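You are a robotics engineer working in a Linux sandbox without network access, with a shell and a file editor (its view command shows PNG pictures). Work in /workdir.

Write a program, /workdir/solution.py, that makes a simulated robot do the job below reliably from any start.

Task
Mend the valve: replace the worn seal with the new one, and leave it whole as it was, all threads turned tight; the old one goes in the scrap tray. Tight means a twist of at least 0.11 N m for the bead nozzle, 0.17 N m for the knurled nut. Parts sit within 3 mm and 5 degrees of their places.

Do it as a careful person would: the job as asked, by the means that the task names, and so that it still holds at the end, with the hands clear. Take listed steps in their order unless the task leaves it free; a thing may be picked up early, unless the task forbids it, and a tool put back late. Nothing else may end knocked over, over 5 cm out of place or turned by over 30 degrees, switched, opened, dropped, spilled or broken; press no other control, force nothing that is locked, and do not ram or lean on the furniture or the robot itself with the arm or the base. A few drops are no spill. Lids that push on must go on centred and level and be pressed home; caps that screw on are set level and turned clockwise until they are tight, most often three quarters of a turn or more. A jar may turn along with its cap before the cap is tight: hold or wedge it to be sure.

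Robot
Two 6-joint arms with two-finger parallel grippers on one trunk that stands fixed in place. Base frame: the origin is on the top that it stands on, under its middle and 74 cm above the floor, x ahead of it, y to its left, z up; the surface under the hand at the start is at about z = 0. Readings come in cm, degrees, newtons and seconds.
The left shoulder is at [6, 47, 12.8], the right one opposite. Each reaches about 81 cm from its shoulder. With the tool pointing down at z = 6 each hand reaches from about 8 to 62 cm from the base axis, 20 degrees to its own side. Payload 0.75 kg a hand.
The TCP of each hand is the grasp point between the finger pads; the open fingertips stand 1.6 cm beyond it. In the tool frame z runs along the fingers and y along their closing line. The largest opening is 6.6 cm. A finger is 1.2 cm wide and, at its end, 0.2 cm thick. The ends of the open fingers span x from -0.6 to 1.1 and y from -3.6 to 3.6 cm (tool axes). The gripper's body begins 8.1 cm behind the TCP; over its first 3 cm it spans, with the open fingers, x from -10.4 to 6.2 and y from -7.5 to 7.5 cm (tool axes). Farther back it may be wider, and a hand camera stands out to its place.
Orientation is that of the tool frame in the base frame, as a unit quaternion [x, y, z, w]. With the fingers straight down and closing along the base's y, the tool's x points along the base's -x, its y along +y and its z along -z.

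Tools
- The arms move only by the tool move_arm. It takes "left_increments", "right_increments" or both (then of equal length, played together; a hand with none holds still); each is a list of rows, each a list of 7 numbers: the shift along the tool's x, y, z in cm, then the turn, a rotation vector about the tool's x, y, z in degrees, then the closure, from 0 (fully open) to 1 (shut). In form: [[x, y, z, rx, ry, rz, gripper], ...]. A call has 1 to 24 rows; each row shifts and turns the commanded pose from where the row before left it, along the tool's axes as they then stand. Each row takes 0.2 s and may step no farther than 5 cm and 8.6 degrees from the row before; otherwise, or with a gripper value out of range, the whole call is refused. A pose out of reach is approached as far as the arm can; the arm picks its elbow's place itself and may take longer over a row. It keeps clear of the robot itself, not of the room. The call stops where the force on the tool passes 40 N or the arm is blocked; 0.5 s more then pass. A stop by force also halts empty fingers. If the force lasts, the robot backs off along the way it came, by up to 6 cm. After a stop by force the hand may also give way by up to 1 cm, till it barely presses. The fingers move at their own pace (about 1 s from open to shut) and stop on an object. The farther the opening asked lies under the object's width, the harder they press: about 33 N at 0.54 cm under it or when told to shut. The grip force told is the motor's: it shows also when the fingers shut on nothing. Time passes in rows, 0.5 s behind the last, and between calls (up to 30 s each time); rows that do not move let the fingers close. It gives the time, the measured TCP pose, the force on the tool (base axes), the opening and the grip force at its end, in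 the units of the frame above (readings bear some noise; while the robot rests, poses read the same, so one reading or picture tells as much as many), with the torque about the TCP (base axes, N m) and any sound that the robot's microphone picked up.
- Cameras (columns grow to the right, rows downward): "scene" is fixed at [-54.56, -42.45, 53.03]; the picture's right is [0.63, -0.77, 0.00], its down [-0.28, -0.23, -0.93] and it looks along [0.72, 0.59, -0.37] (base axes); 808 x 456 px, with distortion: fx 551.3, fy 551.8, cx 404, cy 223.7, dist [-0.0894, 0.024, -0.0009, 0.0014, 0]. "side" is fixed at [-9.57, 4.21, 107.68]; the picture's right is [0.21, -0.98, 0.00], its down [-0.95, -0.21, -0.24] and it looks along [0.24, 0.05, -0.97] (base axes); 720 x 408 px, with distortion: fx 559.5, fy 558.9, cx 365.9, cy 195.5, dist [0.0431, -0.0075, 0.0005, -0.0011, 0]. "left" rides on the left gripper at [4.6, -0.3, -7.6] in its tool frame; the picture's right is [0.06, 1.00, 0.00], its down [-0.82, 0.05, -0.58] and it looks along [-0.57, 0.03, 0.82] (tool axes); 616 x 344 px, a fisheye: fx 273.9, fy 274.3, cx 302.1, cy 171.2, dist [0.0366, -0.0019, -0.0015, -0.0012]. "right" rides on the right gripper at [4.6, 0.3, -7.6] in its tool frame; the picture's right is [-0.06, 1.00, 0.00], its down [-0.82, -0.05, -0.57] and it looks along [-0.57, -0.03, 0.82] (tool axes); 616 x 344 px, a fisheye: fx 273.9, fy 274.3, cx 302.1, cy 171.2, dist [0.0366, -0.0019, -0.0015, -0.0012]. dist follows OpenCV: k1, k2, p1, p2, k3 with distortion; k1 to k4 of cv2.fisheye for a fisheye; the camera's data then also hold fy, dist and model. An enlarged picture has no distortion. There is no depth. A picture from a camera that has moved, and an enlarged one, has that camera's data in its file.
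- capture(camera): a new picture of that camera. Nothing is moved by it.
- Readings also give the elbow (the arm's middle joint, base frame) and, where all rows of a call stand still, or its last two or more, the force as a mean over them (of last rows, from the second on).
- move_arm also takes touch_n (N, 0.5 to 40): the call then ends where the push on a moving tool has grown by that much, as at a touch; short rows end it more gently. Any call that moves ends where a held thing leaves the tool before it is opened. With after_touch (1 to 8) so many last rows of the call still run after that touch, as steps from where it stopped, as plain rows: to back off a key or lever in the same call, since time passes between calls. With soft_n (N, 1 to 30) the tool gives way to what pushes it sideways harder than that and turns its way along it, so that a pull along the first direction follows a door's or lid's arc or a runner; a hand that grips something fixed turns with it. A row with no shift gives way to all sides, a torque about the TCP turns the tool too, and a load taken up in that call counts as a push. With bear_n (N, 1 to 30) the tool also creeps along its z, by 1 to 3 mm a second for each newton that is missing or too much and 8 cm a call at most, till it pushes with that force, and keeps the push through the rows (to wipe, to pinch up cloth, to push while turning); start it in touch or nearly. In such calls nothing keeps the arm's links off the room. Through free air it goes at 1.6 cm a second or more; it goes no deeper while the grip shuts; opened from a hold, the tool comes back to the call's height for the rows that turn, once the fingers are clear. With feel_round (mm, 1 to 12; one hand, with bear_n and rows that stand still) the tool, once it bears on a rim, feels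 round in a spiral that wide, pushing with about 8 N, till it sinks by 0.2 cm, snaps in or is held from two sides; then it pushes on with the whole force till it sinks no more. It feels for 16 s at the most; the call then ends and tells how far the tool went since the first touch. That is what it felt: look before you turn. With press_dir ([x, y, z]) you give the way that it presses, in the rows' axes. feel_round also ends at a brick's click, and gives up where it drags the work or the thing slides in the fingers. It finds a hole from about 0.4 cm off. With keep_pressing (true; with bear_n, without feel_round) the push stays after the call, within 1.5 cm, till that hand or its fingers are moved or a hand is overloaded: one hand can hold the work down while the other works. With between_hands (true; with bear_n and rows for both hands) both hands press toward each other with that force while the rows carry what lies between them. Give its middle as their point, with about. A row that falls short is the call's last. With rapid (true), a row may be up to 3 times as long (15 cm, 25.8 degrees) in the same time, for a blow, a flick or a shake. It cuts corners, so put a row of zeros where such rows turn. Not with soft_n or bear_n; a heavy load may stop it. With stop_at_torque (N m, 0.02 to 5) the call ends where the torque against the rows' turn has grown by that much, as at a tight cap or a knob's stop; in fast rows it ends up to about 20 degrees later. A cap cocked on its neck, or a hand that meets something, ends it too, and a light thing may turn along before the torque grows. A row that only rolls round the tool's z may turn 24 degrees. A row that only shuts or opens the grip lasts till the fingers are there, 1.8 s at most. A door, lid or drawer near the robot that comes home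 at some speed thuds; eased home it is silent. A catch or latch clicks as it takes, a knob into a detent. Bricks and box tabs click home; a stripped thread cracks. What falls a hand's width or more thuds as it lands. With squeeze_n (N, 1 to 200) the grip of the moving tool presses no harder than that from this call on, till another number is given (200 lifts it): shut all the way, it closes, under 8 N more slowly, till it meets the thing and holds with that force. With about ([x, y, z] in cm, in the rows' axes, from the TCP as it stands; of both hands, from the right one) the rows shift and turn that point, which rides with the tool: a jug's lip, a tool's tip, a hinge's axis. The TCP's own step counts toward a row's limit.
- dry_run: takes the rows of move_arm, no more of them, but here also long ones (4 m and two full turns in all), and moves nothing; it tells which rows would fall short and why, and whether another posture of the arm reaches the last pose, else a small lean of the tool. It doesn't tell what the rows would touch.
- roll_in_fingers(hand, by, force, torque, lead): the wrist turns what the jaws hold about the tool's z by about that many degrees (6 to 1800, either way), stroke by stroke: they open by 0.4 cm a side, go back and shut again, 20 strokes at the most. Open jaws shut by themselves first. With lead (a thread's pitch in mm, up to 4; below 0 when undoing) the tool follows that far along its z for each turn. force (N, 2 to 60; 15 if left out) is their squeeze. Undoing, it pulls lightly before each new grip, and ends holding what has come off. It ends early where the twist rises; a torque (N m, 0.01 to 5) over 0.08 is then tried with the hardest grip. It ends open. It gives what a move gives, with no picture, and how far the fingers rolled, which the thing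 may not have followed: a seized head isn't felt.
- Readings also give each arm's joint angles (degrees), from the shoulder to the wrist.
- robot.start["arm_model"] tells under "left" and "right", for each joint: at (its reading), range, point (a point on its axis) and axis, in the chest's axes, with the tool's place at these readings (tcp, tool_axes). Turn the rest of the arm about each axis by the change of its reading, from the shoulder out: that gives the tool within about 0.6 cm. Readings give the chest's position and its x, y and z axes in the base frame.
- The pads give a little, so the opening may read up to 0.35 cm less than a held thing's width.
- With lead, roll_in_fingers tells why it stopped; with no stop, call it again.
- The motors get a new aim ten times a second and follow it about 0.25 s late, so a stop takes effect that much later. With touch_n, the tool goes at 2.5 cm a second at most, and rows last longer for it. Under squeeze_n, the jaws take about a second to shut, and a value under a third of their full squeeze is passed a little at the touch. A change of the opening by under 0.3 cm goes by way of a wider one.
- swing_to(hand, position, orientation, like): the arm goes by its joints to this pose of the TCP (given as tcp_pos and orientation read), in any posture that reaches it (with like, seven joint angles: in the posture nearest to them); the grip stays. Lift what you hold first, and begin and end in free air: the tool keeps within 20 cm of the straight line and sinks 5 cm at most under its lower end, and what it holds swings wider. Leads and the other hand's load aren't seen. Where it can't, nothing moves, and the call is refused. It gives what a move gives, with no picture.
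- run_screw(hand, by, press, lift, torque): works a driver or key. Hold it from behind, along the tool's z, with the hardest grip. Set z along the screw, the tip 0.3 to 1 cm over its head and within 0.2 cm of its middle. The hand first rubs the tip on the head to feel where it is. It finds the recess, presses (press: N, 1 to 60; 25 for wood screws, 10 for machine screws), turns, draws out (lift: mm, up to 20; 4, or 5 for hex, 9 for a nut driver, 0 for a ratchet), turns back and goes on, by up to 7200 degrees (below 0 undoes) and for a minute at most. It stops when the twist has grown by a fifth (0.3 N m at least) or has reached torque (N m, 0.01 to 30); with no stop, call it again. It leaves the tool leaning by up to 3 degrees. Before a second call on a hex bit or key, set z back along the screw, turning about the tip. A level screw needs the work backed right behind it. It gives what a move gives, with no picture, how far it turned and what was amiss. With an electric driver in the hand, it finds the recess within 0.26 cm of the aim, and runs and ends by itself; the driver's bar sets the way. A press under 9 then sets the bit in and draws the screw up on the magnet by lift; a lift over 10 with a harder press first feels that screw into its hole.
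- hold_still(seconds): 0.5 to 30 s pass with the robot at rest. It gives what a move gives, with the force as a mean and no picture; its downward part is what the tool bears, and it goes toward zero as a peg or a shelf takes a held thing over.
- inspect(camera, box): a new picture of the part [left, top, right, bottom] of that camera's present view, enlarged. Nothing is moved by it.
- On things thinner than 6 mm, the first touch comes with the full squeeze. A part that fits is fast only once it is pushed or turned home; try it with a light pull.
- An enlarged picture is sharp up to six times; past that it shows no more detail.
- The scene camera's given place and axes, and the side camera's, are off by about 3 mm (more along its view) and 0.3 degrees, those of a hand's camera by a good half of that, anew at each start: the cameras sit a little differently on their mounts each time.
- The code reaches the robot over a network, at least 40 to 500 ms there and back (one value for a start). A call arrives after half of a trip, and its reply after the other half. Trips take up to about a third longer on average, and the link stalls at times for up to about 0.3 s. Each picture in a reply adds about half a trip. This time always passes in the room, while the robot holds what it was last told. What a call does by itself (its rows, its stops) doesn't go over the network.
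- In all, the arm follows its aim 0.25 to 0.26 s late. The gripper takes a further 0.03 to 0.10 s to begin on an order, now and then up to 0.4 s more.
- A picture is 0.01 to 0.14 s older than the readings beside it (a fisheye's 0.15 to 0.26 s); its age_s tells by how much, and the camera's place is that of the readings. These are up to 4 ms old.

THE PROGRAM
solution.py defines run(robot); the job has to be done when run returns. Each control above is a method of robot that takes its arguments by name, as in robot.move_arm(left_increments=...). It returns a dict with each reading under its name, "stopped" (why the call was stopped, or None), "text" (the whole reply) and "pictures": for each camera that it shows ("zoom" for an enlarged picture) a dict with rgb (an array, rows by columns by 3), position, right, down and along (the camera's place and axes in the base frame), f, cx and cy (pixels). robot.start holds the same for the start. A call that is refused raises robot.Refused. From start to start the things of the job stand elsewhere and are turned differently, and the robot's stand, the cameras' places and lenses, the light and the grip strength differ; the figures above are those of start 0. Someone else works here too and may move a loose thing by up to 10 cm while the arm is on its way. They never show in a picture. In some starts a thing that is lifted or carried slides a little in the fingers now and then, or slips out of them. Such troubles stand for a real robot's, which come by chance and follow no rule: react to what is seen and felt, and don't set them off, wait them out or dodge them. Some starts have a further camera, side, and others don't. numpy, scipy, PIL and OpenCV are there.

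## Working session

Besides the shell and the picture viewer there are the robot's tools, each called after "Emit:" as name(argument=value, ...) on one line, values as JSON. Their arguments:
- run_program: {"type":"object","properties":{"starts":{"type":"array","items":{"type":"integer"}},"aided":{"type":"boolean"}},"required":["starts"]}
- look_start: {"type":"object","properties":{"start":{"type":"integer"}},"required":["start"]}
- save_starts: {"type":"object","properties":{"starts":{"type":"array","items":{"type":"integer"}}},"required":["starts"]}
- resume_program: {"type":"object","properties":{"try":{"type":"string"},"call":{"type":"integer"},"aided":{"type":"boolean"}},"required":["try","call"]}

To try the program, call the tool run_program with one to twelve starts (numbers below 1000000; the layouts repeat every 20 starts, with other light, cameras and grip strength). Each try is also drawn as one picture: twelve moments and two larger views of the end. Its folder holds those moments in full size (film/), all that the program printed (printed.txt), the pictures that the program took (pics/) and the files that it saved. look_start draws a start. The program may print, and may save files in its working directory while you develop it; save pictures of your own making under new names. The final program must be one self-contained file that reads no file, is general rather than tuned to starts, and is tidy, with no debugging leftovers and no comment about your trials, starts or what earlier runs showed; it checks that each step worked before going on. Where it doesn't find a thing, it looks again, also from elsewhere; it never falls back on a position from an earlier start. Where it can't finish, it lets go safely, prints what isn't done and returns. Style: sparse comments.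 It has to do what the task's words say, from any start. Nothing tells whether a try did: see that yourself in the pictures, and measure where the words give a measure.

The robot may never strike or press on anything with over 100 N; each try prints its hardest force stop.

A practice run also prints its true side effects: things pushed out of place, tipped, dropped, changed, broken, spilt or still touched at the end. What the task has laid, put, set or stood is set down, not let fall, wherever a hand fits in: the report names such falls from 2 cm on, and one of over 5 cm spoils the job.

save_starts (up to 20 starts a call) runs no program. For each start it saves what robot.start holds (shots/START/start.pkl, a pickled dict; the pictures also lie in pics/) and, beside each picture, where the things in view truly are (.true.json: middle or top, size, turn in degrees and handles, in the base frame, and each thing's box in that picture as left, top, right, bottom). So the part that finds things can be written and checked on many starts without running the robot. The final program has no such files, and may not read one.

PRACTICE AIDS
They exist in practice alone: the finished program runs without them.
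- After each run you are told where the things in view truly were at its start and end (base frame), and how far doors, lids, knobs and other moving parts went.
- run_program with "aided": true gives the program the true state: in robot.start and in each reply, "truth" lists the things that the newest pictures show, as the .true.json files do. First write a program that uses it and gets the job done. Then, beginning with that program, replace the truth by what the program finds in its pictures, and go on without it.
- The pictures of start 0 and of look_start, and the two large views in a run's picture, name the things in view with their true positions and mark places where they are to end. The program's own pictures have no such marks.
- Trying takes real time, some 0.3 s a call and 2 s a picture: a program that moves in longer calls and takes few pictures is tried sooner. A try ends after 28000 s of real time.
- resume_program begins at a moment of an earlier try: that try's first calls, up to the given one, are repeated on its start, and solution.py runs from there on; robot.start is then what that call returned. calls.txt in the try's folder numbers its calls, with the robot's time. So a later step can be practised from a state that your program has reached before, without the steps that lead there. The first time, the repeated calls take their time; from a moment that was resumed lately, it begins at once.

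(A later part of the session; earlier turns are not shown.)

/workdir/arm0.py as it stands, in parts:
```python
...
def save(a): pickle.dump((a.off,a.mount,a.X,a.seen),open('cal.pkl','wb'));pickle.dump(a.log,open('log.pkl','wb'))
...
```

View /workdir/v/ends_045.png

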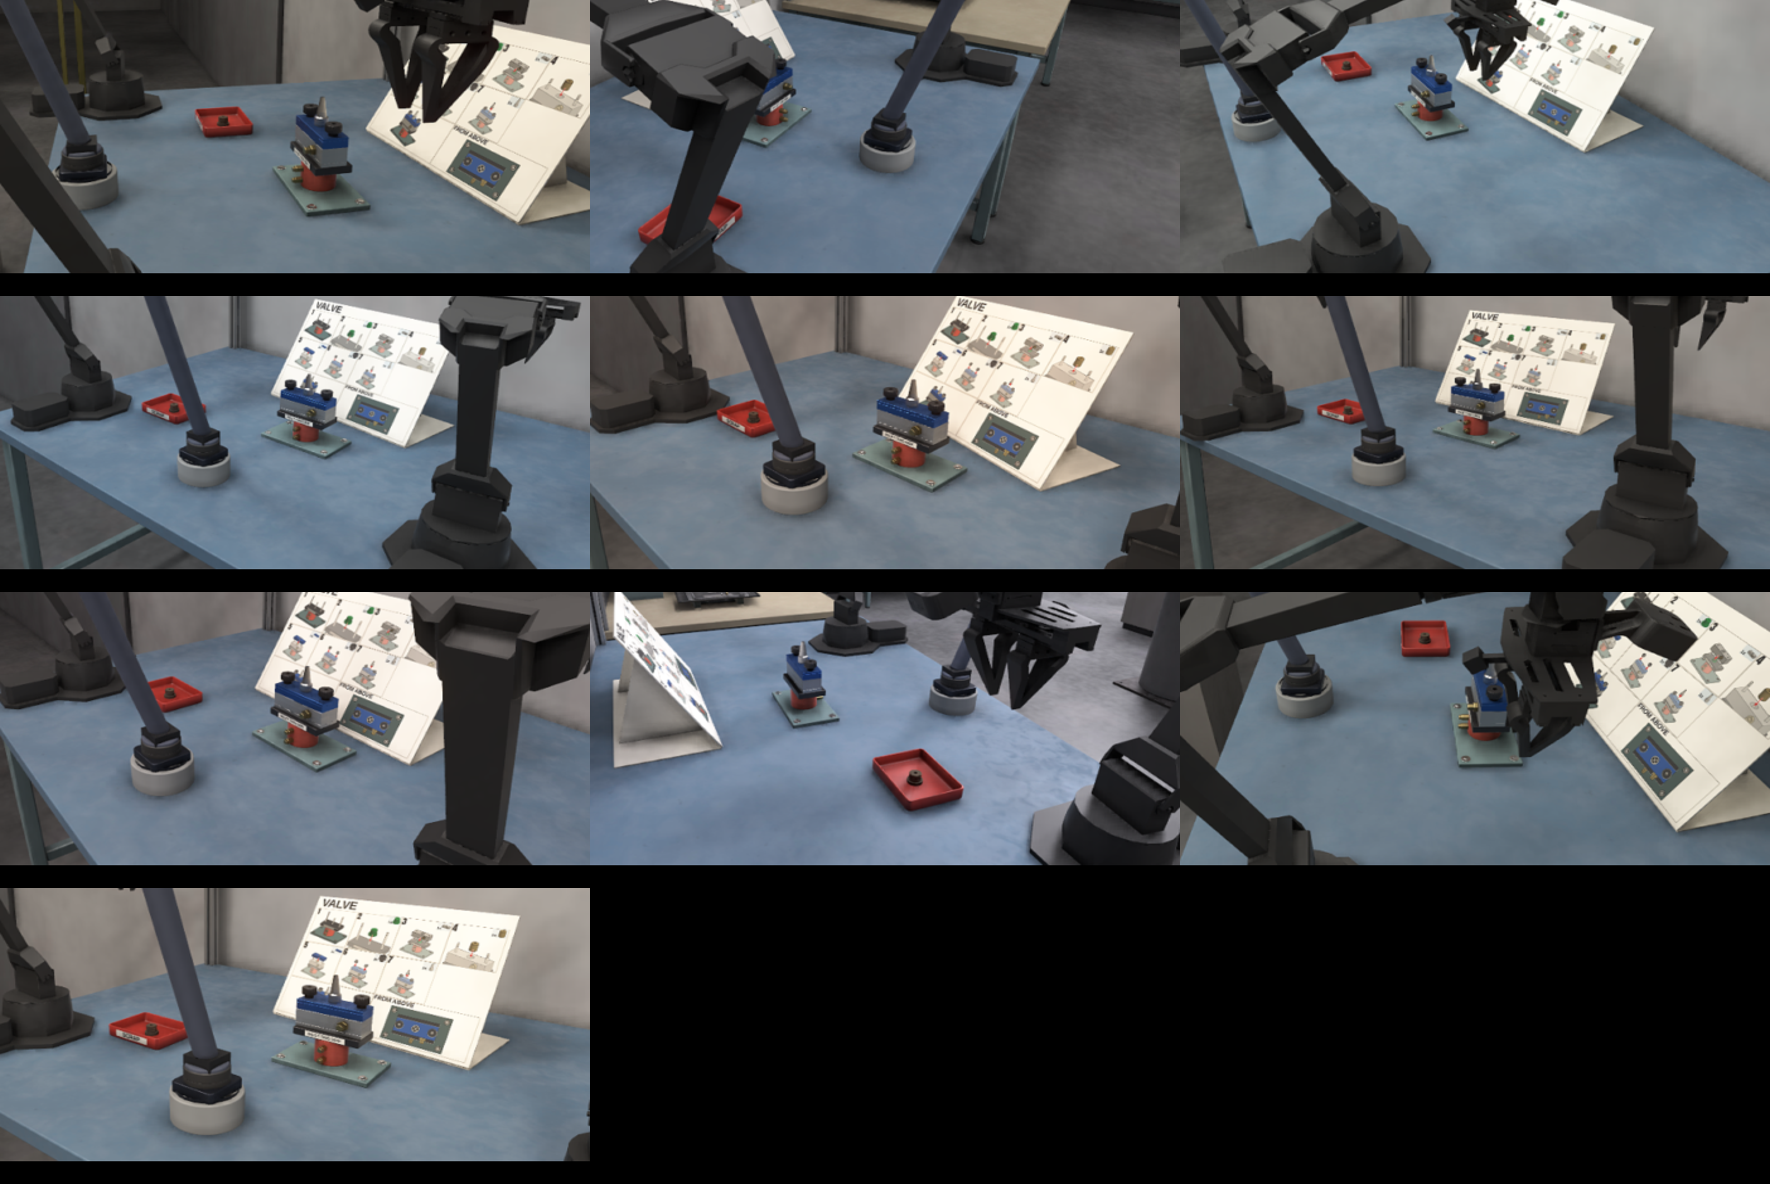

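```bash
cd /workdir && python3 - <<'E'
from PIL import Image, ImageDraw
import glob,os
def mk(run,lo,hi,out):
    fs=sorted([f for f in glob.glob(f'runs/{run}/pics/*_zoom.png') if lo<=int(os.path.basename(f).split('_')[0])<=hi],key=lambda f:int(os.path.basename(f).split('_')[0]))
    n=len(fs);c=6;M=Image.new('RGB',(300*c,190*((n+c-1)//c)))
    for i,f in enumerate(fs):
        im=Image.open(f).convert('RGB').resize((300,190));ImageDraw.Draw(im).text((3,3),os.path.basename(f),fill=(255,255,0));M.paste(im,((i%c)*300,(i//c)*190))
    M.save(out)
mk('045_start59',230,680,'v/s59.png')
mk('045_start54',300,680,'v/s54.png')
E
```

```text
(no output)
```

View /workdir/v/s59.png

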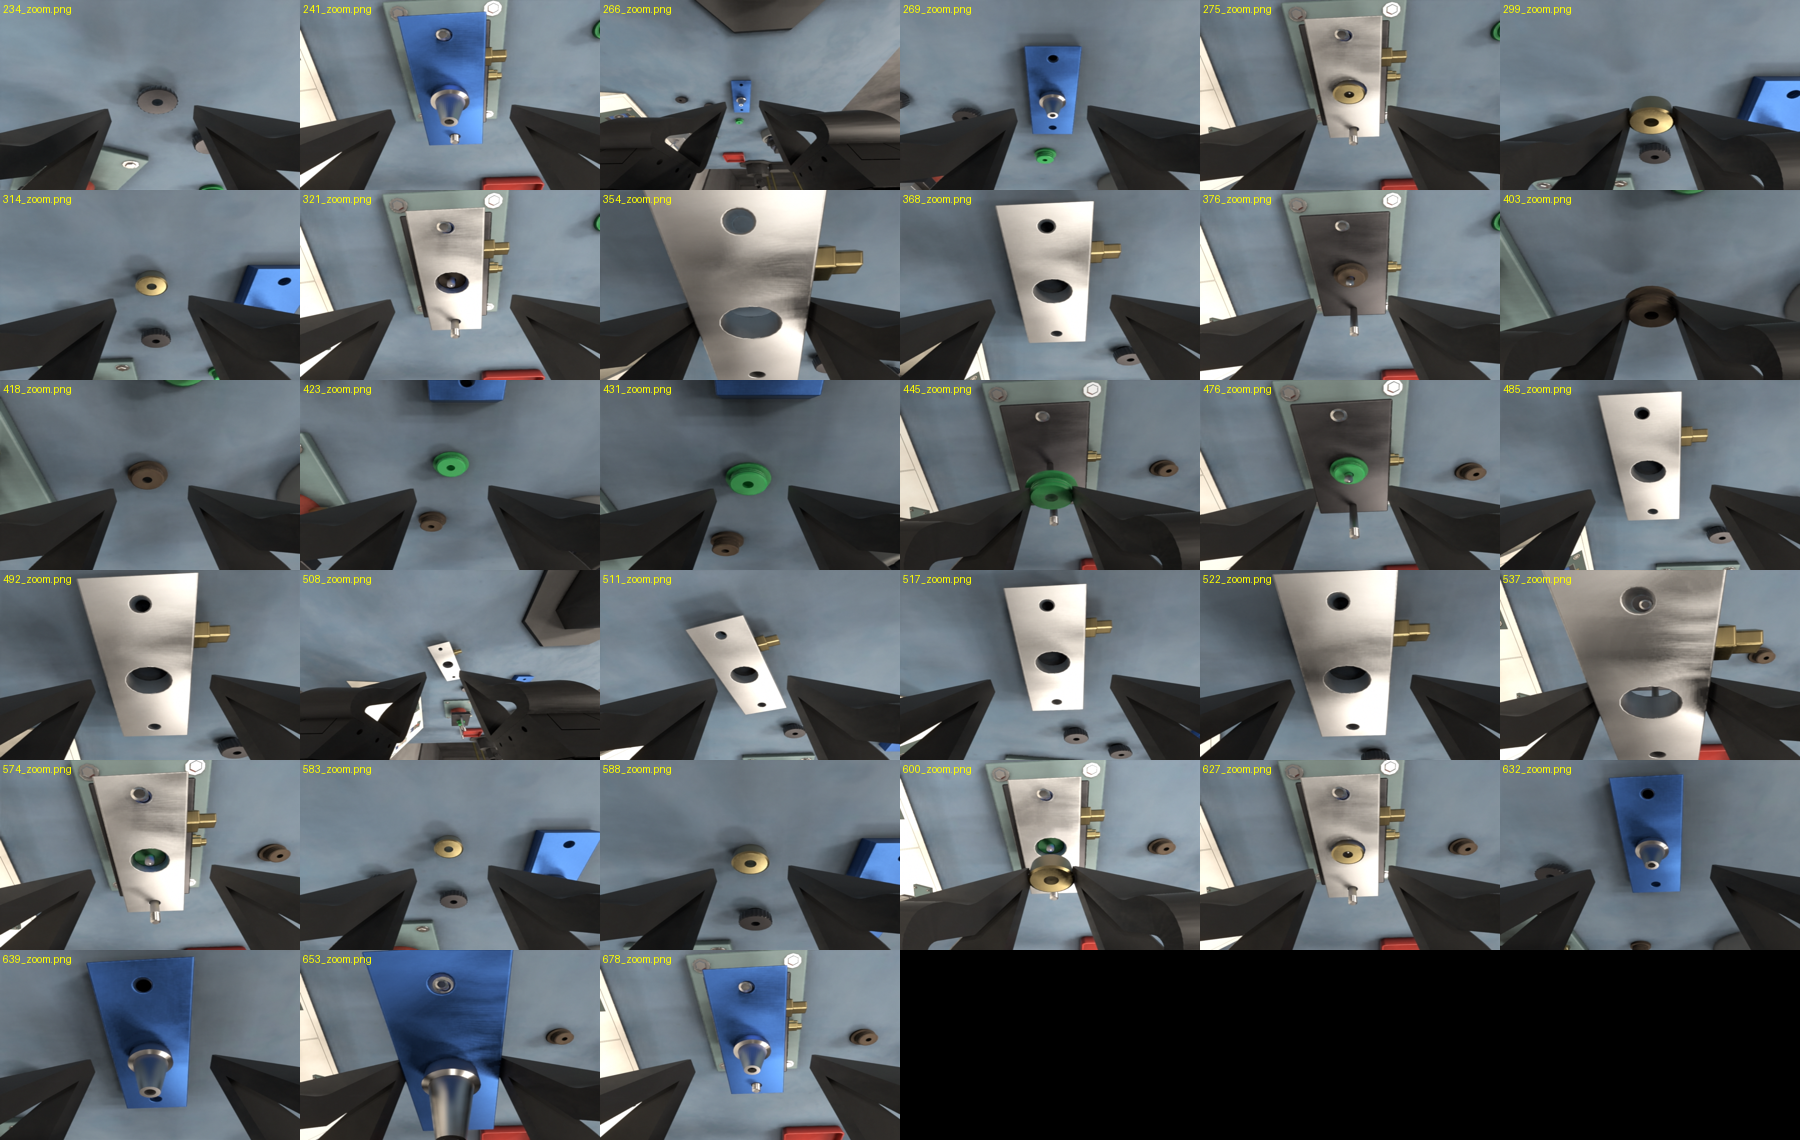

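View /workdir/v/s54.png

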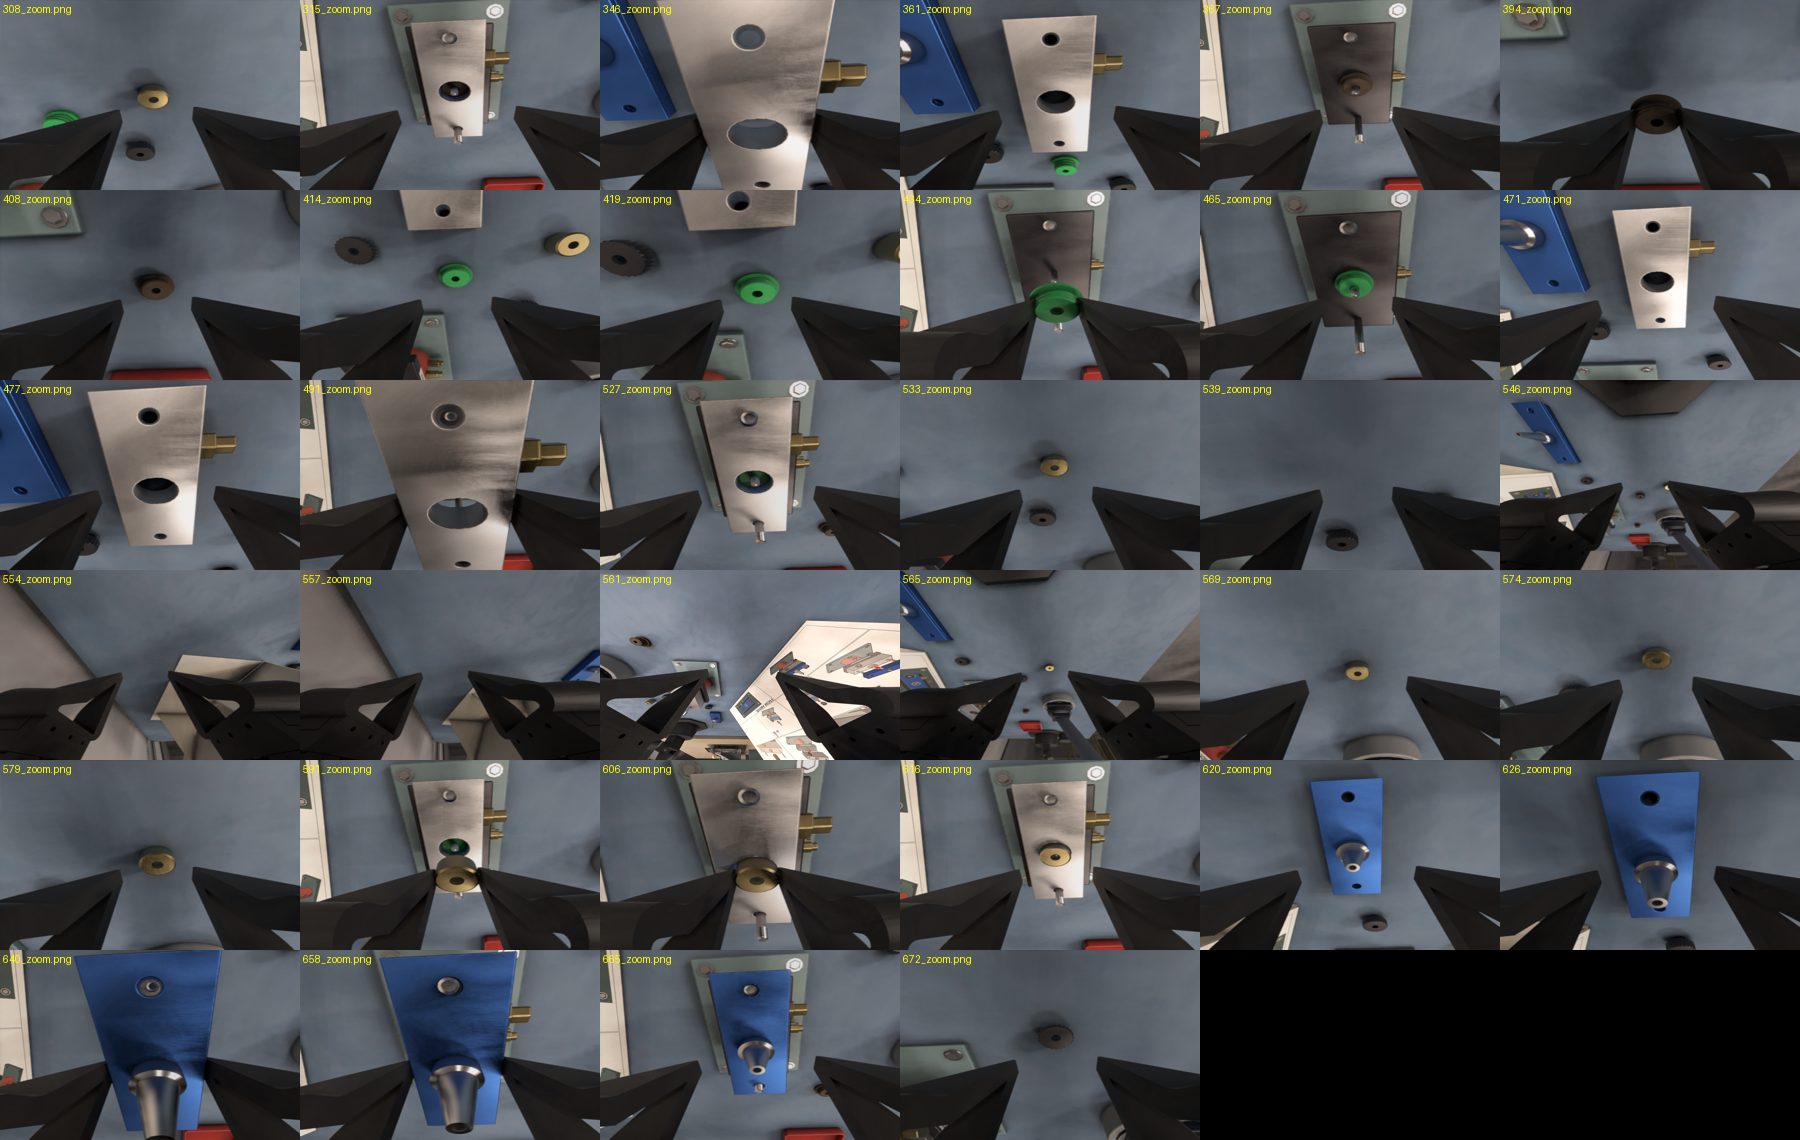

